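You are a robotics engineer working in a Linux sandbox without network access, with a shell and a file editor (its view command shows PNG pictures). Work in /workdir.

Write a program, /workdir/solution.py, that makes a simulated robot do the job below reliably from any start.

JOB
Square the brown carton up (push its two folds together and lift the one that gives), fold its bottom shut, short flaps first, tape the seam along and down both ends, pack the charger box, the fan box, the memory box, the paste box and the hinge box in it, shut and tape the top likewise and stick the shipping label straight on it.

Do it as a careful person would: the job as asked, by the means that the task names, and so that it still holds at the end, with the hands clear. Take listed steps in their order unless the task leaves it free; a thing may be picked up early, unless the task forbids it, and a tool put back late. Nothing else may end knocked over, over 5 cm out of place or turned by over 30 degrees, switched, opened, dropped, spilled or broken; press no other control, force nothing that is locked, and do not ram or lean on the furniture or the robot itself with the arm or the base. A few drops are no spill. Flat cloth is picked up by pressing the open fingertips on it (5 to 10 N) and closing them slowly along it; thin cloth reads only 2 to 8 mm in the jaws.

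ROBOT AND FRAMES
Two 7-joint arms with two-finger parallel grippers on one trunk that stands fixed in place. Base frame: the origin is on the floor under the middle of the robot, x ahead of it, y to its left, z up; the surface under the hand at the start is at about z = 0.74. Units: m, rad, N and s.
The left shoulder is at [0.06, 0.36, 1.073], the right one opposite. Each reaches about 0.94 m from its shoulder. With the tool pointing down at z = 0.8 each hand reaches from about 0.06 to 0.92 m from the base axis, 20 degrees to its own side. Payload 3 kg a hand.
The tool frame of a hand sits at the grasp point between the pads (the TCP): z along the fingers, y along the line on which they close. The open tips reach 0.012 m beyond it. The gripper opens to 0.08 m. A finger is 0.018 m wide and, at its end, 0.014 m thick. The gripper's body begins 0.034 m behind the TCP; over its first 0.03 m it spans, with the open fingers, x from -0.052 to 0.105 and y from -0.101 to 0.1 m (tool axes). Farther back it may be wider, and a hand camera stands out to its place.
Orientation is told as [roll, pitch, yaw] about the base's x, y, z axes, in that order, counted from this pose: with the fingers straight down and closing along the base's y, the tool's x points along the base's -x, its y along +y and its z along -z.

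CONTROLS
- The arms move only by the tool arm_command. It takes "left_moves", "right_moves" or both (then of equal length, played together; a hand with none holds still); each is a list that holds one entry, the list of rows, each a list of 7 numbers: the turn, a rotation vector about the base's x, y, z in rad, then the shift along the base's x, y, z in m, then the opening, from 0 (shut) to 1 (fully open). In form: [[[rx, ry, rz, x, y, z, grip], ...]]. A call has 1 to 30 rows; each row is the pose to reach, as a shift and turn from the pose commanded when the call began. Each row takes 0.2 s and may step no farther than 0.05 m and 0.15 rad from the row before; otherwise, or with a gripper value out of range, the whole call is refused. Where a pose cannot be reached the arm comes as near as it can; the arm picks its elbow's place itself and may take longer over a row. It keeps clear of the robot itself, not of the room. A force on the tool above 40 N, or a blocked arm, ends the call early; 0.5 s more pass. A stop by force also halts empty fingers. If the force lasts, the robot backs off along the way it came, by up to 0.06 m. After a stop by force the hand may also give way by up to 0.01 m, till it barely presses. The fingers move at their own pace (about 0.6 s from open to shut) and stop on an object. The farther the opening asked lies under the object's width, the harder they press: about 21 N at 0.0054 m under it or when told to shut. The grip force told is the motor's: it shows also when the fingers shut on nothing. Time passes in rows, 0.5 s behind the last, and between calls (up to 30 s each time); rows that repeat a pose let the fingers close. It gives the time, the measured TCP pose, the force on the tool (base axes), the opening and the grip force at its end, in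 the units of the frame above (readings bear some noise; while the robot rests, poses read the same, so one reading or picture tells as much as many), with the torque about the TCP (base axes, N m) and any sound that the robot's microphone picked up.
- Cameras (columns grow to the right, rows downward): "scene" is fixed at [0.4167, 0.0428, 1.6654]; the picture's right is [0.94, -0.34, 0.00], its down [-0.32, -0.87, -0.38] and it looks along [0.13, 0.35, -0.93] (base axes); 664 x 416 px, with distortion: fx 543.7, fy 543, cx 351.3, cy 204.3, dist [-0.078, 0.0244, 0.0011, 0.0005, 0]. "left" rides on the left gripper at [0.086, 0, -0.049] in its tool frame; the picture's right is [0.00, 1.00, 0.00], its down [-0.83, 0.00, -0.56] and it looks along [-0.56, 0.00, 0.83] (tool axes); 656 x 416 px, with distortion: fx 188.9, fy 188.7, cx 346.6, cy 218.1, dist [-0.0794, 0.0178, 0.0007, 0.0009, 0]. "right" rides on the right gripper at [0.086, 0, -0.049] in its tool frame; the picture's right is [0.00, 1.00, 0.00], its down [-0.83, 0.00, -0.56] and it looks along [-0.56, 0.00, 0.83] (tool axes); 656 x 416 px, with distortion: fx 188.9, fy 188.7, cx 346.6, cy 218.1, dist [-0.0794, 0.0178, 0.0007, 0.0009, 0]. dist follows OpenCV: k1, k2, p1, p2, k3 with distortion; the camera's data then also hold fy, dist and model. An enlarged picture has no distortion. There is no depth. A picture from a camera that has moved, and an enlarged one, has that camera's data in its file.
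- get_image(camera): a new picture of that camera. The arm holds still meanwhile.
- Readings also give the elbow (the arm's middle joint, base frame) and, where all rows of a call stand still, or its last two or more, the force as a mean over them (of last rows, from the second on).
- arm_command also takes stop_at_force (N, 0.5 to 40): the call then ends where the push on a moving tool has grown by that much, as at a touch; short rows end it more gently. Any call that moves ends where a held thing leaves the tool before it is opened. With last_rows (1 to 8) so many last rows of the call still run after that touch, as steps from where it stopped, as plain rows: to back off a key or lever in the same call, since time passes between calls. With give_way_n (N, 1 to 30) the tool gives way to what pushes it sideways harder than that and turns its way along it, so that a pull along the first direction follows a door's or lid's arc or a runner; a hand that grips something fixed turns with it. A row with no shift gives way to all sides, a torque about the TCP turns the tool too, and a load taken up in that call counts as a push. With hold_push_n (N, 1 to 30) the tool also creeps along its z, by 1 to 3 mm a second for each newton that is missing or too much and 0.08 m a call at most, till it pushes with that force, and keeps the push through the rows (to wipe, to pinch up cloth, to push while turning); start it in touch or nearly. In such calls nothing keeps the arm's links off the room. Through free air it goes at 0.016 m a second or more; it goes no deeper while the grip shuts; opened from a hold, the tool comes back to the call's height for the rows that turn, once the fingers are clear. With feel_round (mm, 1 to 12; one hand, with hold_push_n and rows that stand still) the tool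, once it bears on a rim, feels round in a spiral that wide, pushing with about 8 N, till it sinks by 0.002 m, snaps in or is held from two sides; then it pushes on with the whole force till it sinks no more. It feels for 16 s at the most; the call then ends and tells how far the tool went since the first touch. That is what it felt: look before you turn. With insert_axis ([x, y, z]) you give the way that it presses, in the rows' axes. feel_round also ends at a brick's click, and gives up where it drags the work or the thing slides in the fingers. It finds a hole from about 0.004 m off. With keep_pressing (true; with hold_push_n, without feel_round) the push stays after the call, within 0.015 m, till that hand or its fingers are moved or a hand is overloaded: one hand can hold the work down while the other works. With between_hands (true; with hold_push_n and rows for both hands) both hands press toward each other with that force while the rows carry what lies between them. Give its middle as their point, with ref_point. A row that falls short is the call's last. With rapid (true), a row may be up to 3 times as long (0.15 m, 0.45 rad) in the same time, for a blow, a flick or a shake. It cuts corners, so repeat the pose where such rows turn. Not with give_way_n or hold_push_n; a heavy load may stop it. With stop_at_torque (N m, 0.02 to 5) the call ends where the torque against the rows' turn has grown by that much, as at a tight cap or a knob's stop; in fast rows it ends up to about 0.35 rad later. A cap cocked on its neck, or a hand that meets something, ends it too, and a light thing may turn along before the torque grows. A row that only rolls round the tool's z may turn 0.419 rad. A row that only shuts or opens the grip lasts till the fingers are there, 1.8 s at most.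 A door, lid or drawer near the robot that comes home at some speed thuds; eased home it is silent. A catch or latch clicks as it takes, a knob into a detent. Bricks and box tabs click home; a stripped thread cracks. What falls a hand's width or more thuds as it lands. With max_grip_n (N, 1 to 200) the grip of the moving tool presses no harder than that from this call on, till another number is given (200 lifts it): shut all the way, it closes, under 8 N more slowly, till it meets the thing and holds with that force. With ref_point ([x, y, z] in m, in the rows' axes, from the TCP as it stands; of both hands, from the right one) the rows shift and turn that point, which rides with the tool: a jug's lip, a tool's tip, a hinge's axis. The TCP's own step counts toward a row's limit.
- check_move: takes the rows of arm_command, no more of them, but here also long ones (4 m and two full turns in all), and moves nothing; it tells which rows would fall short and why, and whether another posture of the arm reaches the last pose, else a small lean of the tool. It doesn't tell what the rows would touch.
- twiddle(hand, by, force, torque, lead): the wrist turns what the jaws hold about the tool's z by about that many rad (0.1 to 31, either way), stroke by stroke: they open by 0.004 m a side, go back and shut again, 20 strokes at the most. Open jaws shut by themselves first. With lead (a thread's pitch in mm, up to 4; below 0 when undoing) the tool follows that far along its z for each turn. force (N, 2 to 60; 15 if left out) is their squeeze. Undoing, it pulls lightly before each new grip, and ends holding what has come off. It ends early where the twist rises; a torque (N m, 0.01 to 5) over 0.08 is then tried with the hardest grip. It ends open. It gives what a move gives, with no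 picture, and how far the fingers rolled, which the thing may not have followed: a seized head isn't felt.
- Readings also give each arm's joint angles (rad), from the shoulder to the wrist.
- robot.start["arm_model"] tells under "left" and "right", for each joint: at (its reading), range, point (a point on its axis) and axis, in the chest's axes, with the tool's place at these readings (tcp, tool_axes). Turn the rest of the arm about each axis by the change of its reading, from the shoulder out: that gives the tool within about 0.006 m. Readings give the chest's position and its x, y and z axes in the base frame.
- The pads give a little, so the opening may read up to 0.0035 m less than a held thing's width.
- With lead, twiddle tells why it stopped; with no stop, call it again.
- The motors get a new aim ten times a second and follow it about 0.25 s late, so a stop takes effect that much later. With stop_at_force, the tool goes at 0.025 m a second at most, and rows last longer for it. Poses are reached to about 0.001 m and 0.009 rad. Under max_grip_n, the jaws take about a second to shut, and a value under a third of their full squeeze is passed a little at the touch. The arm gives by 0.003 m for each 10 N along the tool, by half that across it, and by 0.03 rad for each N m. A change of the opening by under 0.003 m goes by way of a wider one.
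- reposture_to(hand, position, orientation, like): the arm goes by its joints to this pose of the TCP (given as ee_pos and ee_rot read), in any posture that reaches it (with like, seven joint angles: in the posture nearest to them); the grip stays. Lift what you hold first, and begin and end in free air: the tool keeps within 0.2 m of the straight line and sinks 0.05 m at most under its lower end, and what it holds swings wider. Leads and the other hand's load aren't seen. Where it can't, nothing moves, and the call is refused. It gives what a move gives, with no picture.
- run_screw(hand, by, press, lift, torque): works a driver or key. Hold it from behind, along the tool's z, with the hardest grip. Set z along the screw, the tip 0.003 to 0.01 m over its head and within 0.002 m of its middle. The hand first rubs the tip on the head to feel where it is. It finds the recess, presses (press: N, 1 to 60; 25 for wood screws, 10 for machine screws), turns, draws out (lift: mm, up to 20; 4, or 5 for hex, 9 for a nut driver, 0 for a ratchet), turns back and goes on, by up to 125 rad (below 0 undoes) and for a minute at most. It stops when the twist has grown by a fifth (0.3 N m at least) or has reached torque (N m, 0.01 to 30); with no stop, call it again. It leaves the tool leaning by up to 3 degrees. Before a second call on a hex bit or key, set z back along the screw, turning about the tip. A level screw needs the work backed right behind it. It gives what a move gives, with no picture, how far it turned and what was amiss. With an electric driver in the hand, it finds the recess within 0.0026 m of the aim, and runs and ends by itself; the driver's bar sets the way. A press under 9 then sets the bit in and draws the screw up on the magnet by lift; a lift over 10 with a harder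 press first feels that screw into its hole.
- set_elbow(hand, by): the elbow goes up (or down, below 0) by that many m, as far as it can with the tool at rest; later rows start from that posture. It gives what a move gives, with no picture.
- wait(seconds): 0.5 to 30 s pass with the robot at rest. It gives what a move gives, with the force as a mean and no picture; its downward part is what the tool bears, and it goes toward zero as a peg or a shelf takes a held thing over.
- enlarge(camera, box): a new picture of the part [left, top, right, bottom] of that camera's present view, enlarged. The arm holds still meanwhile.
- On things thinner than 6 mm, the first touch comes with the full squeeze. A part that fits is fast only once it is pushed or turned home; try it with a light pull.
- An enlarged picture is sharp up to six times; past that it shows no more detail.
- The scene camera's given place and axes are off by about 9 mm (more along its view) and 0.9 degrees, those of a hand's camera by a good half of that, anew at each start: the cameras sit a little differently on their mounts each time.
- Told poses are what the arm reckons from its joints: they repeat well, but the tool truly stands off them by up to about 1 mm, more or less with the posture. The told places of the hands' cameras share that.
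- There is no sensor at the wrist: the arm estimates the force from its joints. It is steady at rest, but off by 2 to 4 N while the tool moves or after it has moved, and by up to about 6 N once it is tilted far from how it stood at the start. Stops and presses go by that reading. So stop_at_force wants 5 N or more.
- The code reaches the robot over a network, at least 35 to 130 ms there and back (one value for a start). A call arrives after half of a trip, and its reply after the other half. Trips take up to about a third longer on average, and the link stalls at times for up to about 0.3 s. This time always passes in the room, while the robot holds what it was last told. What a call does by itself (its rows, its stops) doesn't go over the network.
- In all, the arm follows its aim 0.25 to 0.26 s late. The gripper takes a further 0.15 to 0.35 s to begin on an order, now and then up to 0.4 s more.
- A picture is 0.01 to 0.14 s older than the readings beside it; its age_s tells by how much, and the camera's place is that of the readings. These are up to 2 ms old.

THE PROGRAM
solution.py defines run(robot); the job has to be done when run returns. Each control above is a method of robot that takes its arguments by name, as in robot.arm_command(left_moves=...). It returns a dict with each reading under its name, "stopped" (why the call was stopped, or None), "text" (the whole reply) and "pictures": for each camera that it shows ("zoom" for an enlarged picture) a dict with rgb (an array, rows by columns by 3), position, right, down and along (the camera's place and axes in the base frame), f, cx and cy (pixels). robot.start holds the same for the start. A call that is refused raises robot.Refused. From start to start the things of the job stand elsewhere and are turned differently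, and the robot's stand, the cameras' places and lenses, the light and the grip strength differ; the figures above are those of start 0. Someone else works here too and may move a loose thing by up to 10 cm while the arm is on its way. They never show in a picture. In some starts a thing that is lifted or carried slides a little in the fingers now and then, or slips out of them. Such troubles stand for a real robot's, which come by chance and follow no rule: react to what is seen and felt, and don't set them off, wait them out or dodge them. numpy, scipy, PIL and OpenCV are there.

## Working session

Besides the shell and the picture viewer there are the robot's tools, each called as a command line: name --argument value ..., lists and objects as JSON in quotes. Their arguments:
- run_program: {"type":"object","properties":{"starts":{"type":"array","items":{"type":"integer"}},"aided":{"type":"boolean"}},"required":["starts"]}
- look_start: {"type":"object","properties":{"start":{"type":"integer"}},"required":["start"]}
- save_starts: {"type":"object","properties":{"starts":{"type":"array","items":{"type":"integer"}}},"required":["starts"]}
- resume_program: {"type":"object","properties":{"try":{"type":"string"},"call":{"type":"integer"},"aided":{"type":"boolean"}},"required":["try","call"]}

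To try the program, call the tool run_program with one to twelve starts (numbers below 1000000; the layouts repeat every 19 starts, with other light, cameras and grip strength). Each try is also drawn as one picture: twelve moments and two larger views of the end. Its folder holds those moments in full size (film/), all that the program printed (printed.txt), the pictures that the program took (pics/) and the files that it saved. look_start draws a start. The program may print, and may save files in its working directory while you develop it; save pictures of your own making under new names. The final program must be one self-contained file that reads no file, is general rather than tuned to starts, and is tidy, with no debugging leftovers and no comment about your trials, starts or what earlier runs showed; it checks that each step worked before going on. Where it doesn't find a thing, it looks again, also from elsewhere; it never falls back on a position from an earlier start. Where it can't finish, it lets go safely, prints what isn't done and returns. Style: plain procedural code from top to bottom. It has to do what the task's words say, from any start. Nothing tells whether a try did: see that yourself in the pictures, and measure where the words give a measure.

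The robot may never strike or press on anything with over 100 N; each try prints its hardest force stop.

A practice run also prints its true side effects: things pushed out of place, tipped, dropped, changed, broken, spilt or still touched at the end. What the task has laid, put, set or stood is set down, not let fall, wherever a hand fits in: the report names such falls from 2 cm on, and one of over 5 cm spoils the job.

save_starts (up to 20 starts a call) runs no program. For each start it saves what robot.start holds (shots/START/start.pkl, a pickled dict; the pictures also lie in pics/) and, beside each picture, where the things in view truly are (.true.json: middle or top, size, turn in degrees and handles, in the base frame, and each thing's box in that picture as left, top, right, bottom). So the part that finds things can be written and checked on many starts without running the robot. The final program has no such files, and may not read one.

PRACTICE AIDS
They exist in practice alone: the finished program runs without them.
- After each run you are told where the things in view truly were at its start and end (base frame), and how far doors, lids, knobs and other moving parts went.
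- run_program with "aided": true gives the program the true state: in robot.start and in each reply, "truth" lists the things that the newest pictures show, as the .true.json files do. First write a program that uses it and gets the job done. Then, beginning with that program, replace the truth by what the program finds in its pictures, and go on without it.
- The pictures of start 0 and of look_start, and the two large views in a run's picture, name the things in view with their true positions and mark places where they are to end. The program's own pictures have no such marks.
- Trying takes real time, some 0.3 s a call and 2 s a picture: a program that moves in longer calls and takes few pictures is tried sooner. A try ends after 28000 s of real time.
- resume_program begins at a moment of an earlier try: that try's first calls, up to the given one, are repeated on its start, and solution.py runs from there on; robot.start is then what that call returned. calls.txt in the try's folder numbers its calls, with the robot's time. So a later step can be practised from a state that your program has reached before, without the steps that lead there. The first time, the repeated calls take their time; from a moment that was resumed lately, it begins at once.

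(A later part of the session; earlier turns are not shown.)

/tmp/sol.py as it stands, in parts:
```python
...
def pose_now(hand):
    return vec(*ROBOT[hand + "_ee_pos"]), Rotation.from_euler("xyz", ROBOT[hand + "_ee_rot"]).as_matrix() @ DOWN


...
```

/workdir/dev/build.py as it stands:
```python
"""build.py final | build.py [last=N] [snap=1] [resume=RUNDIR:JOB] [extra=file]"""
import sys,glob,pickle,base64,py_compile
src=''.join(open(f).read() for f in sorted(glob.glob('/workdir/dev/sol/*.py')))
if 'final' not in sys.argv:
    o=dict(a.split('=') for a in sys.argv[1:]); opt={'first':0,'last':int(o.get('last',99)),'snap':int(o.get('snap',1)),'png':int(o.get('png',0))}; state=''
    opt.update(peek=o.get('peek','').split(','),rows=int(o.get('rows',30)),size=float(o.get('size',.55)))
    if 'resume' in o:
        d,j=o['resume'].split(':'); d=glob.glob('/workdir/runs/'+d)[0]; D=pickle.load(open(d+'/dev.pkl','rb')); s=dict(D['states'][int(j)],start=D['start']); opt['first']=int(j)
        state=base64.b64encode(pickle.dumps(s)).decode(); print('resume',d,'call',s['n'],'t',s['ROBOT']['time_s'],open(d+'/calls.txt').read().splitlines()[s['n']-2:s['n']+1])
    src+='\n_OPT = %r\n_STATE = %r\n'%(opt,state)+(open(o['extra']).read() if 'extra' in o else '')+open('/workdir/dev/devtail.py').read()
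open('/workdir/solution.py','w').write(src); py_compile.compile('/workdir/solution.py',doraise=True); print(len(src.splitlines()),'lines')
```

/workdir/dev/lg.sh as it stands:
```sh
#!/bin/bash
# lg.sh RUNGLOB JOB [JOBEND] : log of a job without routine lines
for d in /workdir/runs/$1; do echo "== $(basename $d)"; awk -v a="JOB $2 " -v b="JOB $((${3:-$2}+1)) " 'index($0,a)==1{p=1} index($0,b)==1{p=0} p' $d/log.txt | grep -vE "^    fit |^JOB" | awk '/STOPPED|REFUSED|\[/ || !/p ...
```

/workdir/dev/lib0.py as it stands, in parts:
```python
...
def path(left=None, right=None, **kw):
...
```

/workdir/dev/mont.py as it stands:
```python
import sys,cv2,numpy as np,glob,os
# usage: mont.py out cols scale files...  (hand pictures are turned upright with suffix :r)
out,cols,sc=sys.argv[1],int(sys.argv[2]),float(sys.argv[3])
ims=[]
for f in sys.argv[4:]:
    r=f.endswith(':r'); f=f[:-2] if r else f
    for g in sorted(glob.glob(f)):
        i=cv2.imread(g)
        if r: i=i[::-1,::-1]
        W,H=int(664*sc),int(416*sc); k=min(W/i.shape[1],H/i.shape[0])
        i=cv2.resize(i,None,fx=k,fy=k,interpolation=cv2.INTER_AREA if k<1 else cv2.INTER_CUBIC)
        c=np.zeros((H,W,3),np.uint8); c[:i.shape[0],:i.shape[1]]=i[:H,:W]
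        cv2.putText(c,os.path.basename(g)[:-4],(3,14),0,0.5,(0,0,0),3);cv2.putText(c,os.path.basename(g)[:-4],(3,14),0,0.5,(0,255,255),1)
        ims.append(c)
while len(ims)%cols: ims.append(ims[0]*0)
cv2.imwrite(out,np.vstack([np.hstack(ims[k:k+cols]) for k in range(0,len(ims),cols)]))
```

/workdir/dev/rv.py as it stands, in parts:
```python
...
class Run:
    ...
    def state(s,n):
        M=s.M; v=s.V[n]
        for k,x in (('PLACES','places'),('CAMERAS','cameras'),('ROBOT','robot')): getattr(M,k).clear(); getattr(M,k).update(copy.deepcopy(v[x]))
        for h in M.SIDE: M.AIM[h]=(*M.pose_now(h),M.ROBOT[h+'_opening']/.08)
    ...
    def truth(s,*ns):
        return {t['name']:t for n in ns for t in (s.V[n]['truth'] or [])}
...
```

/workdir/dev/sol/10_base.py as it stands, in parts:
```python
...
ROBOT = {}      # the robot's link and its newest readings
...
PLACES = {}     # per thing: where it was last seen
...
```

View /workdir/v/a.png

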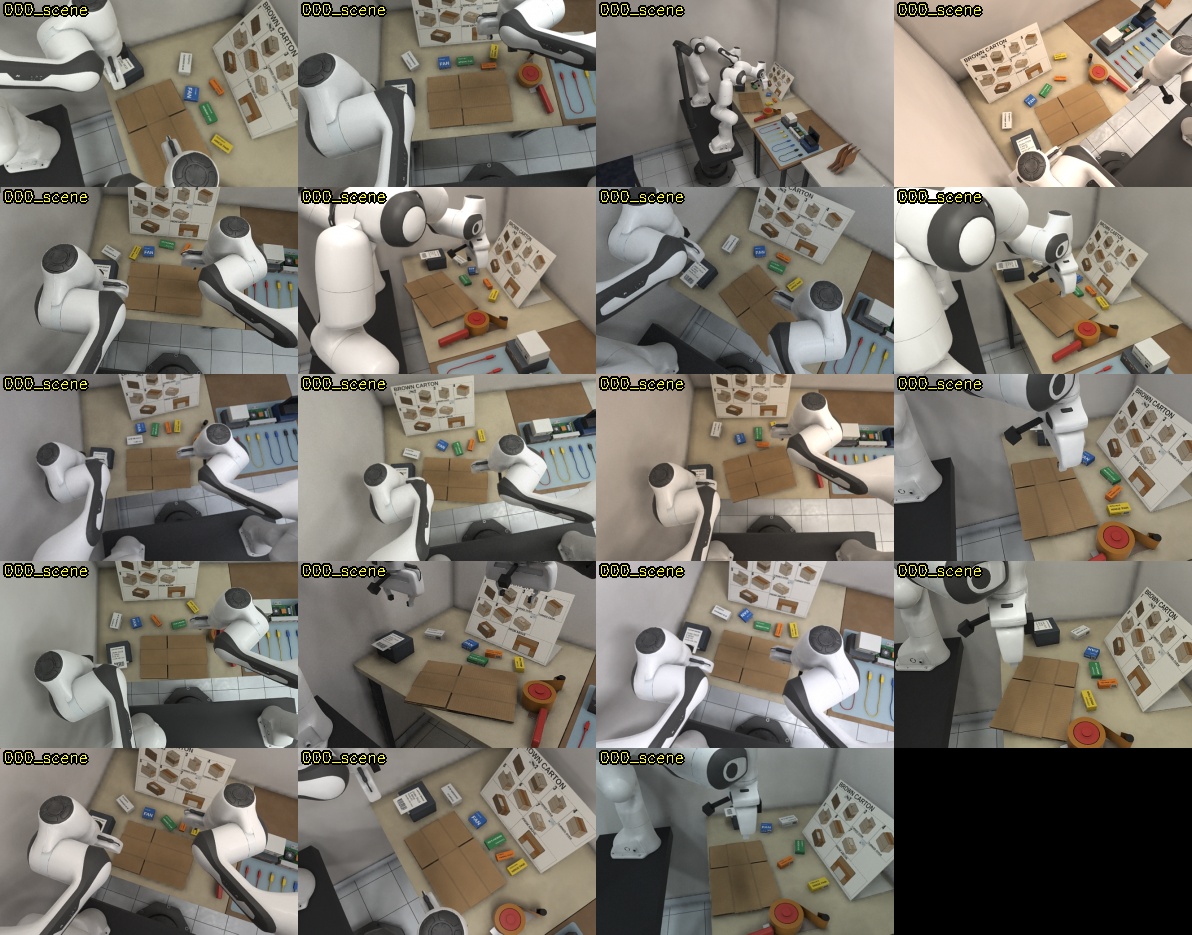

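run_program --starts '[2,3,9,12]' --aided true

```text
start 2: the program ran to its end; ended at 291 s after 145 calls; force stops 0; side effects: px carton right is still touched; picture: runs/034_start2/film.png
truly, at the start (base frame, m): brown carton middle [0.536, 0.194, 0.742], turned -106.0 degrees; charger box middle [0.722, 0.459, 0.755], turned 0.0 degrees; brown carton inside top [0.498, 0.205, 0.818], turned -106.0 degrees; fan box middle [0.756, 0.162, 0.751], turned -39.0 degrees; memory box middle [0.677, 0.376, 0.749], turned 98.0 degrees; paste box middle [0.765, 0.035, 0.752], turned -91.0 degrees; hinge box middle [0.678, -0.002, 0.752], turned -13.0 degrees; shipping label middle [0.486, 0.436, 0.815], turned -115.0 degrees; label feeder middle [0.51, 0.425, 0.777], turned -115.0 degrees; brown carton back top flap middle [0.574, 0.026, 0.751], turned to 0.0 degrees (shut 90.0, open 0.0); red tape gun middle [0.552, -0.161, 0.769], turned 10.0 degrees; brown carton back wall middle [0.494, 0.05, 0.751], turned to 178.0 degrees (shut 90.0, open 0.0); brown carton left bottom flap middle [0.47, 0.25, 0.748], turned to 0.0 degrees (shut 90.0, open 0.0); brown carton left wall middle [0.546, 0.227, 0.748], turned to 2.0 degrees (shut 90.0, open 0.0); brown carton back bottom flap middle [0.413, 0.074, 0.751], turned to 0.0 degrees (shut 90.0, open 0.0); brown carton front bottom flap middle [0.456, 0.217, 0.742], turned to 0.0 degrees (shut 90.0, open 0.0)
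truly, at the end (base frame, m): brown carton middle [0.248, 0.157, 0.812], turned -176.0 degrees; charger box middle [0.722, 0.459, 0.755], turned 0.0 degrees; brown carton inside top [0.223, 0.081, 0.843], turned -176.0 degrees; fan box middle [0.756, 0.162, 0.751], turned -39.0 degrees; memory box middle [0.677, 0.376, 0.749], turned 98.0 degrees; paste box middle [0.765, 0.035, 0.752], turned -91.0 degrees; hinge box middle [0.678, -0.002, 0.752], turned -13.0 degrees; shipping label middle [0.486, 0.436, 0.815], turned -115.0 degrees; red tape gun middle [0.562, -0.16, 0.769], turned 10.0 degrees; brown carton left wall middle [0.328, 0.085, 0.891], turned to 87.4 degrees (shut 90.0, open 0.0); red plug middle [0.578, -0.311, 0.745], turned -90.0 degrees; brown carton left top flap middle [0.383, 0.086, 0.833], turned to 1.5 degrees (shut 90.0, open 0.0); red lead middle [0.469, -0.342, 0.743]; red plug middle [0.578, -0.373, 0.745], turned -90.0 degrees; brown carton left bottom flap middle [0.271, 0.085, 0.894], turned to 89.7 degrees (shut 90.0, open 0.0); label feeder middle [0.51, 0.425, 0.777], turned -115.0 degrees
truly, parts that move: brown carton back top flap turns from 90 (shut) to 0 (open) degrees: 0 at the start, 0 to 0.9 on the way, 0 at the end; brown carton back wall turns from 90 (shut) to 0 (open) degrees: 178 at the start, 45 to 178 on the way, 92.6 at the end; brown carton left bottom flap turns from 90 (shut) to 0 (open) degrees: 0 at the start, 0 to 145.4 on the way, 89.7 at the end; brown carton left wall turns from 90 (shut) to 0 (open) degrees: 2 at the start, 2 to 135 on the way, 87.4 at the end; brown carton back bottom flap turns from 90 (shut) to 0 (open) degrees: 0 at the start, -0.4 to 90.3 on the way, 90 at the end; brown carton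 front bottom flap turns from 90 (shut) to 0 (open) degrees: 0 at the start, -0.1 to 90.3 on the way, 90 at the end; brown carton left top flap turns from 90 (shut) to 0 (open) degrees: 0 at the start, 0 to 7.9 on the way, 1.5 at the end; brown carton front top flap turns from 90 (shut) to 0 (open) degrees: 0 at the start, 0 to 1.5 on the way, 0.9 at the end

start 3: the program ran to its end; ended at 289 s after 138 calls; force stops 1, the hardest at 40 N; side effects: px gun is still touched; picture: runs/034_start3/film.png
truly, at the start (base frame, m): charger box middle [0.721, 0.431, 0.755], turned 147.0 degrees; brown carton inside top [0.519, 0.195, 0.818], turned -99.0 degrees; fan box middle [0.741, 0.263, 0.751], turned -81.0 degrees; memory box middle [0.741, 0.159, 0.749], turned 110.0 degrees; paste box middle [0.749, 0.045, 0.752], turned 50.0 degrees; hinge box middle [0.87, -0.048, 0.752], turned -116.0 degrees; shipping label middle [0.527, 0.425, 0.815], turned -103.0 degrees; label feeder middle [0.552, 0.419, 0.777], turned -103.0 degrees; brown carton left bottom flap middle [0.485, 0.237, 0.748], turned to 0.0 degrees (shut 90.0, open 0.0); brown carton front bottom flap middle [0.476, 0.203, 0.742], turned to 0.0 degrees (shut 90.0, open 0.0); brown carton back bottom flap middle [0.452, 0.055, 0.751], turned to 0.0 degrees (shut 90.0, open 0.0); brown carton left wall middle [0.564, 0.224, 0.748], turned to 2.0 degrees (shut 90.0, open 0.0); brown carton back wall middle [0.535, 0.041, 0.751], turned to 178.0 degrees (shut 90.0, open 0.0); red tape gun middle [0.602, -0.161, 0.769], turned 10.0 degrees; brown carton left top flap middle [0.643, 0.211, 0.748], turned to 0.0 degrees (shut 90.0, open 0.0); brown carton back top flap middle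 [0.617, 0.028, 0.751], turned to 0.0 degrees (shut 90.0, open 0.0)
truly, at the end (base frame, m): brown carton middle [0.595, 0.15, 0.861], turned -179.0 degrees; charger box middle [0.721, 0.431, 0.755], turned 147.0 degrees; brown carton inside top [0.596, 0.073, 0.901], turned -179.0 degrees; fan box middle [0.741, 0.263, 0.751], turned -81.0 degrees; memory box middle [0.741, 0.159, 0.749], turned 110.0 degrees; paste box middle [0.749, 0.045, 0.752], turned 50.0 degrees; hinge box middle [0.87, -0.048, 0.752], turned -116.0 degrees; shipping label middle [0.527, 0.425, 0.815], turned -103.0 degrees; brown carton back bottom flap middle [0.596, 0.034, 0.907], turned to 90.3 degrees (shut 90.0, open 0.0); brown carton front bottom flap middle [0.596, 0.111, 0.907], turned to 90.3 degrees (shut 90.0, open 0.0); brown carton left bottom flap middle [0.67, 0.074, 0.903], turned to 90.0 degrees (shut 90.0, open 0.0); red tape gun middle [0.378, 0.07, 0.899], turned 5.0 degrees; brown carton right bottom flap middle [0.522, 0.071, 0.903], turned to 90.0 degrees (shut 90.0, open 0.0); brown carton back wall middle [0.597, -0.004, 0.861], turned to 90.4 degrees (shut 90.0, open 0.0); brown carton left wall middle [0.708, 0.075, 0.861], turned to 89.6 degrees (shut 90.0, open 0.0); brown carton right wall middle [0.484, 0.071, 0.861], turned to 89.6 degrees (shut 90.0, open 0.0)
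truly, parts that move: brown carton left bottom flap turns from 90 (shut) to 0 (open) degrees: 0 at the start, 0 to 147.9 on the way, 90 at the end; brown carton front bottom flap turns from 90 (shut) to 0 (open) degrees: 0 at the start, -0.3 to 90.3 on the way, 90.3 at the end; brown carton back bottom flap turns from 90 (shut) to 0 (open) degrees: 0 at the start, -0.4 to 90.3 on the way, 90.3 at the end; brown carton left wall turns from 90 (shut) to 0 (open) degrees: 2 at the start, 2 to 135 on the way, 89.6 at the end; brown carton back wall turns from 90 (shut) to 0 (open) degrees: 178 at the start, 45 to 178 on the way, 90.4 at the end; brown carton left top flap turns from 90 (shut) to 0 (open) degrees: 0 at the start, 0 to 0.3 on the way, 0.3 at the end; brown carton back top flap turns from 90 (shut) to 0 (open) degrees: 0 at the start, 0 to 1 on the way, 0.6 at the end; brown carton front top flap turns from 90 (shut) to 0 (open) degrees: 0 at the start, 0 to 2.7 on the way, 1.4 at the end
Stopped: stopped in row 3 (right hand): the force on the tool passed its limit at 40 N (the readings are from after the stop); the commanded pose is now the measured one. Not done: taping the bottom, turning the carton over, packing the memory box, packing the paste box, packing the charger box, packing the fan box, packing the hinge box, folding the top, taping the top, sticking the label on.

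start 9: the program ran to its end; ended at 242 s after 97 calls; force stops 0; side effects: none; picture: runs/034_start9/film.png
truly, at the start (base frame, m): charger box middle [0.69, 0.435, 0.755], turned -115.0 degrees; brown carton inside top [0.484, 0.294, 0.818], turned -102.0 degrees; fan box middle [0.716, 0.255, 0.751], turned -127.0 degrees; memory box middle [0.684, 0.166, 0.749], turned 9.0 degrees; paste box middle [0.692, 0.085, 0.752], turned -24.0 degrees; hinge box middle [0.741, 0.016, 0.752], turned 1.0 degrees; shipping label middle [0.541, 0.493, 0.815], turned -96.0 degrees; label feeder middle [0.566, 0.491, 0.777], turned -96.0 degrees; brown carton back wall middle [0.492, 0.139, 0.751], turned to 178.0 degrees (shut 90.0, open 0.0); brown carton left bottom flap middle [0.452, 0.337, 0.748], turned to 0.0 degrees (shut 90.0, open 0.0); brown carton back top flap middle [0.574, 0.121, 0.751], turned to 0.0 degrees (shut 90.0, open 0.0); brown carton back bottom flap middle [0.41, 0.156, 0.751], turned to 0.0 degrees (shut 90.0, open 0.0); brown carton left wall middle [0.53, 0.32, 0.748], turned to 2.0 degrees (shut 90.0, open 0.0); brown carton front bottom flap middle [0.441, 0.303, 0.742], turned to 0.0 degrees (shut 90.0, open 0.0); red tape gun middle [0.552, -0.111, 0.769], turned 10.0 degrees; brown carton left top flap middle [0.609, 0.303, 0.748], turned to 0.0 degrees (shut 90.0, open 0.0)
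truly, at the end (base frame, m): brown carton middle [0.491, 0.202, 0.861], turned -179.0 degrees; charger box middle [0.69, 0.435, 0.755], turned -115.0 degrees; brown carton inside top [0.493, 0.126, 0.901], turned -179.0 degrees; fan box middle [0.716, 0.255, 0.751], turned -127.0 degrees; memory box middle [0.684, 0.166, 0.749], turned 9.0 degrees; paste box middle [0.692, 0.085, 0.752], turned -24.0 degrees; hinge box middle [0.741, 0.016, 0.752], turned 1.0 degrees; shipping label middle [0.541, 0.493, 0.815], turned -96.0 degrees; brown carton front bottom flap middle [0.492, 0.172, 0.93], turned to 53.0 degrees (shut 90.0, open 0.0); brown carton back bottom flap middle [0.492, 0.079, 0.93], turned to 53.0 degrees (shut 90.0, open 0.0); brown carton right bottom flap middle [0.418, 0.124, 0.902], turned to 92.2 degrees (shut 90.0, open 0.0); brown carton left bottom flap middle [0.566, 0.128, 0.905], turned to 87.7 degrees (shut 90.0, open 0.0); brown carton right wall middle [0.38, 0.123, 0.861], turned to 89.2 degrees (shut 90.0, open 0.0); brown carton back wall middle [0.493, 0.049, 0.861], turned to 90.8 degrees (shut 90.0, open 0.0); brown carton right top flap middle [0.38, 0.123, 0.782], turned to -0.3 degrees (shut 90.0, open 0.0); brown carton back top flap middle [0.493, 0.049, 0.778], turned to 0.4 degrees (shut 90.0, open 0.0)
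truly, parts that move: brown carton back wall turns from 90 (shut) to 0 (open) degrees: 178 at the start, 45 to 178 on the way, 90.8 at the end; brown carton left bottom flap turns from 90 (shut) to 0 (open) degrees: 0 at the start, 0 to 143.1 on the way, 87.7 at the end; brown carton back top flap turns from 90 (shut) to 0 (open) degrees: 0 at the start, 0 to 1 on the way, 0.4 at the end; brown carton back bottom flap turns from 90 (shut) to 0 (open) degrees: 0 at the start, -0.2 to 90.3 on the way, 53 at the end; brown carton left wall turns from 90 (shut) to 0 (open) degrees: 2 at the start, 2 to 135 on the way, 89.2 at the end; brown carton front bottom flap turns from 90 (shut) to 0 (open) degrees: 0 at the start, -0.3 to 90.3 on the way, 53 at the end; brown carton left top flap turns from 90 (shut) to 0 (open) degrees: 0 at the start, 0 to 0.3 on the way, 0.3 at the end; brown carton front top flap turns from 90 (shut) to 0 (open) degrees: 0 at the start, 0 to 3 on the way, 1.4 at the end
Stopped: stopped in row 9 (right hand): the held thing left the tool; the commanded pose is now the measured one. Not done: taping the bottom, turning the carton over, packing the memory box, packing the paste box, packing the charger box, packing the fan box, packing the hinge box, folding the top, taping the top, sticking the label on.

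start 12: the program ran to its end; ended at 301 s after 147 calls; force stops 0; side effects: px carton right is still touched; px carton right top is still touched; picture: runs/034_start12/film.png
truly, at the start (base frame, m): brown carton middle [0.43, 0.241, 0.742], turned -92.0 degrees; charger box middle [0.645, 0.482, 0.755], turned -15.0 degrees; brown carton inside top [0.39, 0.243, 0.818], turned -92.0 degrees; fan box middle [0.632, 0.368, 0.751], turned -165.0 degrees; memory box middle [0.61, 0.126, 0.749], turned 101.0 degrees; paste box middle [0.637, 0.253, 0.752], turned 35.0 degrees; hinge box middle [0.709, 0.04, 0.752], turned 34.0 degrees; shipping label middle [0.426, 0.458, 0.815], turned -84.0 degrees; brown carton back top flap middle [0.508, 0.088, 0.751], turned to 0.0 degrees (shut 90.0, open 0.0); red tape gun middle [0.502, -0.111, 0.769], turned 10.0 degrees; brown carton back wall middle [0.424, 0.091, 0.751], turned to 178.0 degrees (shut 90.0, open 0.0); brown carton back bottom flap middle [0.34, 0.095, 0.751], turned to 0.0 degrees (shut 90.0, open 0.0); label feeder middle [0.452, 0.461, 0.777], turned -84.0 degrees; brown carton front top flap middle [0.513, 0.238, 0.742], turned to 0.0 degrees (shut 90.0, open 0.0); brown carton left top flap middle [0.511, 0.273, 0.748], turned to 0.0 degrees (shut 90.0, open 0.0); brown carton left wall middle [0.431, 0.276, 0.748], turned to 2.0 degrees (shut 90.0, open 0.0)
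truly, at the end (base frame, m): brown carton middle [0.228, 0.189, 0.839], turned -177.0 degrees; charger box middle [0.645, 0.482, 0.755], turned -15.0 degrees; brown carton inside top [0.208, 0.112, 0.873], turned -177.0 degrees; fan box middle [0.632, 0.368, 0.751], turned -165.0 degrees; memory box middle [0.61, 0.126, 0.749], turned 101.0 degrees; paste box middle [0.637, 0.253, 0.752], turned 35.0 degrees; hinge box middle [0.709, 0.04, 0.752], turned 34.0 degrees; shipping label middle [0.426, 0.458, 0.815], turned -84.0 degrees; red tape gun middle [0.513, -0.108, 0.769], turned 10.0 degrees; brown carton left wall middle [0.319, 0.116, 0.904], turned to 87.8 degrees (shut 90.0, open 0.0); brown carton left top flap middle [0.365, 0.116, 0.838], turned to 1.2 degrees (shut 90.0, open 0.0); red plug middle [0.528, -0.261, 0.745], turned -90.0 degrees; brown carton left bottom flap middle [0.264, 0.116, 0.916], turned to 89.7 degrees (shut 90.0, open 0.0); red lead middle [0.419, -0.293, 0.743]; brown carton back wall middle [0.228, 0.035, 0.839], turned to 92.2 degrees (shut 90.0, open 0.0); red plug middle [0.528, -0.323, 0.745], turned -90.0 degrees
truly, parts that move: brown carton back top flap turns from 90 (shut) to 0 (open) degrees: 0 at the start, -0.1 to 0.9 on the way, -0.1 at the end; brown carton back wall turns from 90 (shut) to 0 (open) degrees: 178 at the start, 45 to 178 on the way, 92.2 at the end; brown carton back bottom flap turns from 90 (shut) to 0 (open) degrees: 0 at the start, -0.2 to 90.3 on the way, 89.9 at the end; brown carton front top flap turns from 90 (shut) to 0 (open) degrees: 0 at the start, 0 to 1.3 on the way, 1.3 at the end; brown carton left top flap turns from 90 (shut) to 0 (open) degrees: 0 at the start, 0 to 7.6 on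 the way, 1.2 at the end; brown carton left wall turns from 90 (shut) to 0 (open) degrees: 2 at the start, 2 to 135 on the way, 87.8 at the end; brown carton left bottom flap turns from 90 (shut) to 0 (open) degrees: 0 at the start, 0 to 147 on the way, 89.7 at the end; brown carton front bottom flap turns from 90 (shut) to 0 (open) degrees: 0 at the start, -0.5 to 90.4 on the way, 90 at the end
```

```bash
cd /workdir; for s in 12 3 9; do W=170 dev/lg.sh 034_start$s 3 | tail -n +11 | head -$((s==9?16:44)) | sed 's/ b[bt]f=.*//; s/ bw=.*//' | paste -sd' ' | sed 's/ #/\n#/g; s/  */ /g; s/mv run_tape//g'; done; ls runs/034_start12/pics/*zoom.png | wc -l;  python3 dev/mont.py v/a.png 4 0.48 $(ls runs/034_start12/pics/*zoom.png | head -12 | tail -8) $(ls runs/034_start2/pics/*zoom.png | head -13 | tail -8)
```

```text
#91 t239 :8 |l e(0,-1,3) F(0,1,8) o43.8 |r F(0,-1,-2) o21.9 T(-0.1,0.3,-0.1) g37 peek inside(450,122,901) -179.0 gun in tool (-45,17,2) h(49,-1,2)
#93 t241 :8 |l e(1,-2,5) F(-4,2,13) o43.3 |r e(0,0,1) F(1,-2,-1) o21.9 T(-0.0,0.3,-0.2) g37 peek inside(450,122,901) -179.0 gun in tool (-46,17,2) h(48,0,1)
#95 t244 :8 |l e(0,-1,5) F(0,-1,15) o43.5 |r F(-1,-3,-3) o21.9 T(-0.1,-0.2,-0.5) g37 peek inside(450,122,901) -179.0 gun in tool (-45,17,2) h(49,-1,2)
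#97 t246 :8 |l e(0,-1,5) F(1,1,14) o43.5 |r e(1,-1,0) F(3,-1,-2) o21.9 T(-0.5,-0.2,0.1) g37 peek inside(450,122,901) -179.0 gun in tool (-45,17,3) h(48,-1,3)
#99 t248 :10 |r e(1,-1,0) F(6,-2,-3) o21.9 T(-0.4,-0.9,-0.1) g37 peek inside(449,122,901) -179.0 gun in tool (-45,17,3) h(48,0,2)
#101 t249 :10 |r e(2,-1,0) F(7,0,-4) o21.9 T(-0.3,-1.2,-0.1) g37 peek inside(449,122,901) -179.0 gun in tool (-45,18,2) h(49,0,2)
#103 t251 :10 |r e(3,-1,1) F(8,-2,-6) o22.0 T(-0.2,-1.1,-0.0) g37 peek inside(449,122,902) -179.0 gun in tool (-45,18,2) h(49,-1,2)
#105 t252 :10 |r e(2,-1,0) F(8,-2,-3) o22.1 T(-0.3,-1.3,0.0) g37 peek inside(449,122,902) -179.0 gun in tool (-45,18,2) h(48,0,2)
#107 t254 :17 |l e(0,-2,5) F(-1,2,13) o43.5 |r e(3,-1,2) F(8,-2,0) o22.3 [heard: rip, rip] T(-0.3,-1.3,-0.1) g37 peek inside(449,122,901) -179.0 gun in tool (-45,18,3) h(48,-1,2)
#109 t257 :17 |l F(-2,2,1) o44.0 |r F(2,-1,-4) o21.9 [heard: snap] T(-0.3,-0.1,0.0) g37 peek inside(199,110,868) -177.0 gun in tool (-51,18,2) h(43,1,2)
#111 t260 :17 |l e(0,0,-1) F(-1,1,1) o44.0 |r e(-1,1,0) F(2,-2,-3) o21.9 T(-0.3,-0.2,0.1) g37 peek inside(199,109,868) -177.0 gun in tool (-50,18,2) h(43,0,2)
#113 t262 :17 |l e(0,0,-1) F(0,-1,0) o44.0 |r F(2,-2,-2) o21.9 T(-0.3,-0.2,0.1) g37 peek inside(200,109,868) -177.0 gun in tool (-51,17,2) h(43,0,1)
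#115 t264 :17 |l F(2,1,-1) o44.0 |r e(0,0,1) F(2,-3,-1) o21.9 T(-0.5,-0.1,-0.1) g37 peek inside(200,109,868) -177.0 gun in tool (-51,17,3) h(43,0,2)
#117 t267 :17 |l F(-2,1,1) o44.0 |r F(4,-1,-3) o21.9 T(-0.4,-0.1,0.2) g36 peek inside(200,109,868) -177.0 gun in tool (-50,16,2) h(44,0,2)
#119 t269 :17 |l F(-1,1,1) o44.0 |r F(2,-3,-2) o21.9 T(-0.5,-0.1,0.0) g37 peek inside(200,109,868) -177.0 gun in tool (-51,17,2) h(43,0,2)
#121 t272 :17 |l F(0,2,2) o60.0 |r F(2,-2,-4) o21.9 T(-0.4,-0.1,0.0) g36 peek inside(200,109,869) -177.0 gun in tool (-51,17,2) h(43,0,2)
#123 t275 :17 |l F(-1,0,0) o60.0 |r F(4,-1,-3) o21.9 T(-0.4,0.0,0.2) g37 peek inside(200,109,869) -177.0 gun in tool (-51,17,2) h(43,0,2)
#125 t277 :17 |l e(0,0,-1) F(-1,2,3) o60.0 |r F(3,-1,-2) o21.9 T(-0.5,-0.1,0.2) g37 peek inside(200,109,869) -177.0 gun in tool (-51,17,1) h(43,0,2)
#127 t280 :17 |l F(-1,1,-1) o60.0 |r e(1,3,8) F(4,1,16) o27.6 T(-0.1,-1.7,0.2) g37 peek inside(201,110,869) -177.0 gun in tool (-47,31,0) h(38,-11,3)
#129 t281 :17 |l F(1,0,1) o60.0 |r e(0,2,10) F(0,-2,23) o30.7 T(-0.5,-2.1,0.0) g37 peek inside(203,110,870) -177.0 gun in tool (-44,37,0) h(35,-14,3)
#131 t282 :19 |r e(1,1,6) F(1,-1,14) o31.0 T(-0.6,-1.3,-0.0) g37 peek inside(206,111,872) -177.0 gun in tool (-44,37,1) h(35,-15,4)
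#133 t283 :19 |r e(1,1,4) F(5,-1,9) o29.4 T(-0.3,-0.9,0.1) g37 peek inside(206,111,872) -177.0 gun in tool (-45,34,1) h(37,-14,3)
#91 t235 :8 |l e(0,0,3) F(0,-1,8) o43.9 |r e(0,-1,0) F(-1,0,-3) o21.8 T(-0.1,0.2,0.0) g39 peek inside(545,68,901) -179.0 gun in tool (-41,17,2) h(53,0,2)
#93 t238 :8 |l e(0,-1,5) F(0,-1,12) o43.5 |r e(-1,0,0) F(-1,1,-2) o21.8 T(-0.3,-0.0,0.0) g39 peek inside(545,68,901) -179.0 gun in tool (-42,17,2) h(53,-1,2)
#95 t240 :8 |l e(0,-1,5) F(0,-1,12) o43.5 |r e(1,0,0) F(1,1,-3) o21.8 T(-0.2,-0.0,0.1) g39 peek inside(545,68,901) -179.0 gun in tool (-42,17,3) h(52,-1,2)
#97 t242 :8 |l e(0,-1,5) F(1,0,11) o43.5 |r e(0,-1,0) F(3,1,-2) o21.8 T(-0.2,-0.1,0.3) g39 peek inside(545,68,901) -179.0 gun in tool (-41,17,2) h(53,0,3)
#99 t244 :10 |r e(2,-1,1) F(5,1,-2) o21.8 T(-0.1,-0.7,0.0) g39 peek inside(545,68,901) -179.0 gun in tool (-42,18,2) h(52,0,2)
#101 t246 :10 |r e(2,-1,0) F(8,-1,-1) o21.8 [heard: rip] T(-0.2,-0.9,0.2) g39 peek inside(545,68,901) -179.0 gun in tool (-41,17,2) h(52,-1,2)
#103 t248 :17 |l e(0,-1,5) F(1,-1,10) o43.5 |r e(1,0,3) F(7,0,4) o21.8 [heard: rip, rip] T(-0.1,-0.4,0.2) g39 peek inside(545,68,901) -179.0 gun in tool (-41,18,2) h(52,-1,2)
#105 t250 :17 |l e(0,-1,0) F(1,-3,1) o43.9 |r e(0,1,4) F(2,-1,8) o21.8 [heard: rip] T(-0.3,0.3,0.2) g39 peek inside(545,69,901) -179.0 gun in tool (-42,17,2) h(52,0,2)
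#107 t253 :17 |l F(0,-2,1) o43.9 |r e(0,0,4) F(3,1,8) o21.8 [heard: rip] T(0.0,-0.0,0.2) g39 peek (544,145,861) -179.0 gun in tool (-42,17,2) h(53,0,2)
#109 t256 :17 |l F(0,0,0) o43.9 |r e(0,0,3) F(2,1,8) o21.8 [heard: rip, rip] T(-0.1,-0.2,0.2) g39 peek (544,145,861) -179.0 gun in tool (-41,18,2) h(52,-1,2)
#111 t258 :17 |l F(0,0,0) o43.9 |r e(0,0,3) F(3,-1,9) o21.8 [heard: rip] T(-0.1,-0.5,0.4) g39 peek (544,145,861) -179.0 gun in tool (-41,17,2) h(53,0,3)
#113 t260 :17 |l F(0,0,1) o43.9 |r e(0,-1,3) F(3,1,7) o21.8 [heard: rip] T(0.1,-0.7,0.2) g39 peek (544,145,861) -179.0 gun in tool (-41,17,2) h(52,1,2)
#115 t263 :17 |l F(0,-1,0) o43.9 |r e(1,0,3) F(2,0,8) o21.8 [heard: rip] T(-0.2,-0.9,0.1) g39 peek (544,145,861) -179.0 gun in tool (-41,17,2) h(52,0,2)
#117 t266 :17 |l e(-1,0,0) F(1,-1,1) o59.8 |r e(-2,0,3) F(-2,0,7) o21.8 [heard: rip] T(-0.3,-0.5,-0.1) g38 peek inside(545,69,901) -179.0 gun in tool (-42,17,1) h(52,0,2)
#119 t268 :17 |l F(0,-1,2) o59.8 |r e(-2,0,3) F(-2,-1,7) o21.8 T(-0.1,-0.6,0.1) g39 peek inside(545,69,901) -179.0 gun in tool (-41,18,1) h(52,0,2)
#121 t271 :17 |l e(0,-1,5) F(-1,1,11) o59.8 |r e(-1,0,1) F(0,0,5) o21.8 T(-0.3,0.0,0.1) g39 peek inside(545,68,901) -179.0 gun in tool (-42,17,2) h(52,0,2)
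#123 t273 :17 |l e(2,0,5) F(5,0,7) o59.8 |r e(-7,2,7) F(-16,0,20) o27.5 T(-0.2,-2.0,0.3) g39 peek inside(569,68,901) -179.0 gun in tool (-31,26,1) h(54,-15,3)
#125 t274 :17 |l e(2,1,5) F(5,1,7) o59.8 |r e(-4,1,9) F(-16,-2,26) o28.9 T(-0.6,-3.1,-0.3) g39 peek inside(578,70,901) -179.0 gun in tool (-31,28,2) h(53,-18,1)
#127 t276 :19 |r e(-5,2,10) F(-16,-2,30) o29.2 T(-0.7,-3.3,-0.7) g39 peek inside(587,72,901) -179.0 gun in tool (-30,29,2) h(52,-19,0)
#129 t277 :19 |r e(-10,2,4) F(4,1,-3) o22.8 STOPPED stopped in row 3 (right hand): the force on the tool passed its limit at 40 N T(-0.1,0.2,0.2) g38 peek inside(596,73,901) -179.0 gun in tool (-39,15,2) h(55,3,0) TROUBLE follow<follow<run_tape<tape_shut stopped in row 3 (right hand): the force on the tool passed its limit at 40 N (the readings are from after the stop); the command
#134 t278 mv let_go:7 |l e(-1,0,0) F(0,-1,4) o79.9
#135 t280 mv let_go:8 |l e(-1,1,-1) F(0,-1,0) o79.9
#136 t286 mv let_go:6 |r e(0,0,37) F(3,1,2) o21.8 STOPPED stopped in row 25 (right hand): the force on the tool changed by as much as was asked; the commanded pose now li
TROUBLE follow<follow<take_gun<run_tape<tape_shut stopped in row 9 (right hand): the held thing left the tool; the commanded pose is now the measured one
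#94 t236 mv let_go:7 |l F(0,1,1) o80.0
#95 t238 mv let_go:8 |l F(1,0,0) o80.0
#96 t240 mv let_go:7 |r F(2,0,0) o80.0
#97 t242 mv let_go:8 |r F(2,0,0) o80.0 RETURNED job 3
26
```

View /workdir/v/a.png

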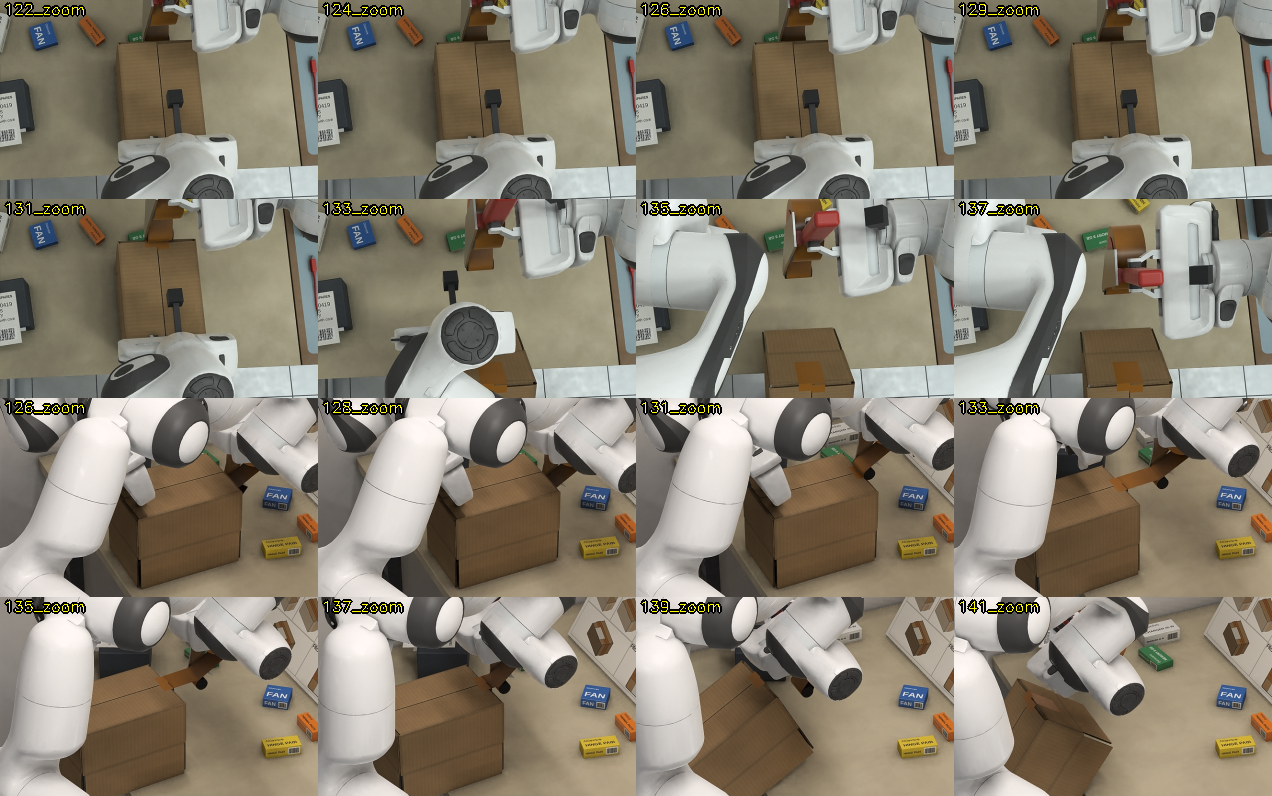

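```bash
cd /workdir && python3 dev/mont.py v/a.png 3 0.62 $(ls runs/034_start3/pics/*zoom.png | tail -7 | head -6); python3 - <<'E'
import sys; sys.path.insert(0,'/workdir/dev')
from rv import *
R=Run('034_start3'); M=R.M
for n in range(98,131,2):
    R.state(n); p,t=M.pose_now('right'); g=t@M.DOWN; r=p+g@(M.GUN_ROLLER-M.GUN_GRIP)
    print(n,((r-(.545,.068,.9088))*1000).round(1),'lean %.1f'%np.degrees(np.arctan2(-g[2,0],g[0,0])))
print(M.PLACES['bottom'])
E
grep -B8 TROUBLE runs/034_start9/log.txt | cut -c1-150; ls pics v | head -40
```

```text
#85 t226 mv take_gun:2 |r e(-0,0,-0) F(3,-0,-0) o48.0
    fit gun q70 (cpu 0.1)
    fit gun q70 (cpu 0.1)
    locate True gun (0.5529,-0.1097,9.9) ERR(1,1) -0.1  (cpu 0.1)
#87 t228 mv take_gun:5 |r e(0,0,0) F(-0,0,-1) o48.0
#88 t230 mv take_gun:6 |r e(-0,0,-0) F(0,-0,0) o48.0
#89 t232 mv take_gun:7 |r e(-0,0,-0) F(0,-1,0) o22.0
#90 t235 mv take_gun:9 |r e(-1,0,-2) F(2,-1,1) o0.0 STOPPED stopped in row 9 (right hand): the held thing left the tool; the commanded pose is now the
TROUBLE follow<follow<take_gun<run_tape<tape_shut stopped in row 9 (right hand): the held thing left the tool; the commanded pose is now the measured 
pics:

v:
a.png
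b.png
scenes0.png
scenes1.pngTraceback (most recent call last):
  File "<stdin>", line 3, in <module>
  File "/workdir/dev/rv.py", line 11, in __init__
    for v,f in zip(s.D['views'],files): v['file']=f; assert v['camera'] in f,(f,v['camera'])
                                                            ^^^^^^^^^^^^^^^^
AssertionError: ('/workdir/runs/034_start3/pics/114_zoom.png', 'scene')
```

View /workdir/v/a.png

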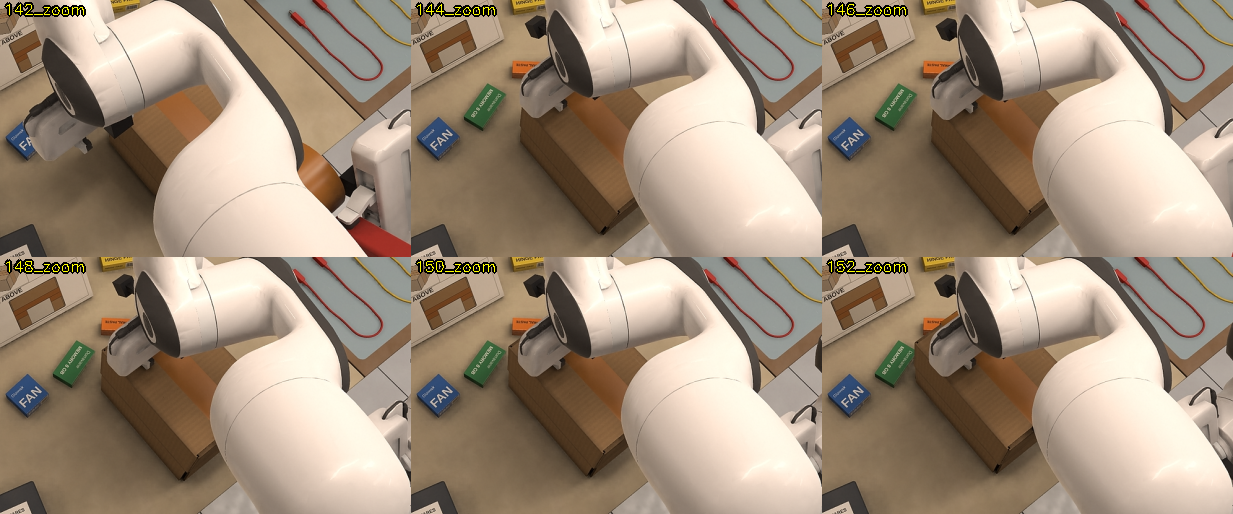

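```bash
cd /workdir && sed -i "s/assert v\['camera'\] in f,/assert v['camera'] in f or 'zoom' in f,/" dev/rv.py; python3 - <<'E'
import sys; sys.path.insert(0,'/workdir/dev')
from rv import *
for s,c,N in ((3,(.545,.068),range(98,129,2)),(12,(.449,.122),range(98,111,2)),(2,(.482,.086),range(98,111,2))):
  R=Run('034_start%d'%s); M=R.M
  for n in N:
    R.state(n); p,t=M.pose_now('right'); g=t@M.DOWN; r=p+g@(M.GUN_ROLLER-M.GUN_GRIP); T=R.truth(n)
    print(n,((r-(*c,.9088))*1000).round(1),'lean %.1f'%np.degrees(np.arctan2(-g[2,0],g[0,0])),M.ROBOT['right_force'],M.ROBOT['right_ft_torque'][1],T.get('brown carton inside',{}).get('top'),((T['red tape gun']['centre']-p)@t*1000).round(1))
  print(M.PLACES['bottom'])
R=Run('034_start9'); print(R.truth(91,92,93).get('red tape gun')); print([R.V[n]['file'] for n in (91,92,93)])
E
python3 dev/mont.py v/a.png 3 0.62 $(ls runs/019_start13/pics/*zoom.png | tail -7 | grep -v xx | sed -n '1p;3,7p')
```

```text
98 [139.6   3.3 -52. ] lean 87.9 [2.9, 1.1, -1.8] -0.11 [0.545, 0.068, 0.901] [-41.1  17.1   2. ]
100 [124.4   1.9 -43.3] lean 86.5 [5.4, 1.3, -2.0] -0.65 [0.545, 0.068, 0.901] [-41.9  17.8   1.9]
102 [123.6   1.9 -43.8] lean 86.3 [8.2, -0.9, -0.7] -0.89 [0.545, 0.068, 0.901] [-41.5  17.2   2.1]
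104 [110.2   3.    9.9] lean 87.3 [6.7, -0.5, 3.8] -0.39 [0.545, 0.068, 0.901] [-41.5  18.    2.3]
106 [62.   3.1 10.8] lean 88.4 [2.5, -0.7, 7.9] 0.3 [0.545, 0.069, 0.901] [-41.5  17.4   2. ]
108 [47.6  2.2 10.9] lean 84.0 [2.6, 0.9, 7.6] -0.01 None [-41.7  17.    2.2]
110 [15.5  1.3 10.6] lean 74.2 [2.1, 0.8, 8.5] -0.19 None [-41.5  17.6   1.7]
112 [-16.6   0.5  10.6] lean 64.5 [3.1, -1.0, 9.0] -0.48 None [-40.9  17.3   2.2]
114 [-52.4  -1.   10.6] lean 53.5 [3.1, 0.9, 6.7] -0.66 None [-41.3  17.4   2.2]
116 [-88.   -1.3  10.3] lean 42.5 [2.3, 0.5, 7.5] -0.89 None [-40.6  17.2   2. ]
118 [-111.7   -1.3    9.9] lean 36.8 [-1.5, 0.1, 7.1] -0.45 [0.545, 0.069, 0.901] [-41.7  16.9   1.5]
120 [-112.    -1.1    9.7] lean 36.9 [-1.6, -0.8, 6.7] -0.56 [0.545, 0.069, 0.901] [-41.1  17.8   1.5]
122 [-119.1   -1.9    3.8] lean 36.0 [-0.2, -0.2, 5.1] 0.03 [0.545, 0.068, 0.901] [-41.7  17.3   2. ]
124 [-118.4    2.3  -39.2] lean 31.4 [-15.9, -0.2, 20.1] -1.96 [0.569, 0.068, 0.901] [-31.3  26.4   0.9]
126 [-110.9   -1.4  -46.4] lean 29.0 [-16.1, -2.2, 25.6] -3.09 [0.578, 0.07, 0.901] [-30.6  27.7   2.1]
128 [-109.7   -1.1  -47. ] lean 35.7 [-16.4, -2.3, 29.6] -3.29 [0.587, 0.072, 0.901] [-30.   28.8   2.3]
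[ 0.544  0.068  1.333  0.46  81.764 81.934 54.241 53.951]
98 [138.6  -1.7 -51.8] lean 88.0 [3.0, -0.6, -1.9] -0.24 [0.45, 0.122, 0.901] [-45.2  16.8   2.7]
100 [122.6  -2.8 -44.3] lean 86.6 [6.0, -1.7, -3.3] -0.95 [0.449, 0.122, 0.901] [-44.8  17.3   2.5]
102 [122.   -3.3 -43.8] lean 86.3 [7.2, 0.0, -3.9] -1.16 [0.449, 0.122, 0.901] [-44.5  17.6   1.9]
104 [121.1  -3.3 -43.5] lean 86.2 [7.9, -1.9, -5.7] -1.13 [0.449, 0.122, 0.902] [-44.9  17.8   1.9]
106 [119.1  -3.4 -43.8] lean 86.0 [8.0, -2.0, -2.9] -1.29 [0.449, 0.122, 0.902] [-44.8  18.2   2.2]
108 [112.6  -2.3   8.7] lean 85.8 [8.3, -1.8, 0.5] -1.28 [0.449, 0.122, 0.901] [-45.4  18.1   2.6]
110 [59.3 -3.1  7.1] lean 88.1 [1.6, -0.8, -3.5] -0.13 [0.199, 0.11, 0.868] [-51.   17.6   1.8]
[ 0.447  0.118  1.121  2.187 83.378 89.563 62.144 52.836]
98 [140.2  -0.8 -51.7] lean 88.1 [3.8, 3.0, -3.8] -0.11 [0.481, 0.084, 0.901] [-43.2  16.9   1.9]
100 [122.3  -1.8 -44.1] lean 87.2 [5.7, 1.3, -5.9] -0.63 [0.481, 0.084, 0.901] [-43.5  17.    2.5]
102 [122.2  -2.1 -43.1] lean 86.9 [4.9, 3.1, -4.6] -0.66 [0.481, 0.084, 0.901] [-43.7  16.9   1.9]
104 [120.9  -2.  -43.6] lean 86.7 [6.6, 1.0, -3.7] -0.74 [0.481, 0.084, 0.901] [-43.4  17.8   1.7]
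106 [110.1  -1.4   8.7] lean 86.7 [4.5, -1.1, -3.0] -0.65 [0.481, 0.084, 0.901] [-43.7  18.5   2.5]
108 [60.9 -2.4  6.5] lean 88.1 [0.9, 0.5, -4.3] 0.0 [0.359, 0.084, 0.901] [-48.4  17.1   2.1]
110 [45.4 -2.2  6.4] lean 84.1 [0.7, 2.0, -4.1] -0.02 [0.359, 0.084, 0.901] [-48.2  17.3   2.5]
[ 0.483  0.083  1.167  0.974 84.969 85.594 55.019 53.205]
{'name': 'red tape gun', 'centre': [0.528, -0.137, 0.769], 'size': [0.307, 0.125, 0.058], 'yaw': 8.0, 'tilt': 0, 'foot_top_z': [0.74, 0.798], 'handles': [[0.438, -0.167, 0.769]]}
['/workdir/runs/034_start9/pics/114_scene.png', '/workdir/runs/034_start9/pics/115_left.png', '/workdir/runs/034_start9/pics/116_right.png']
```

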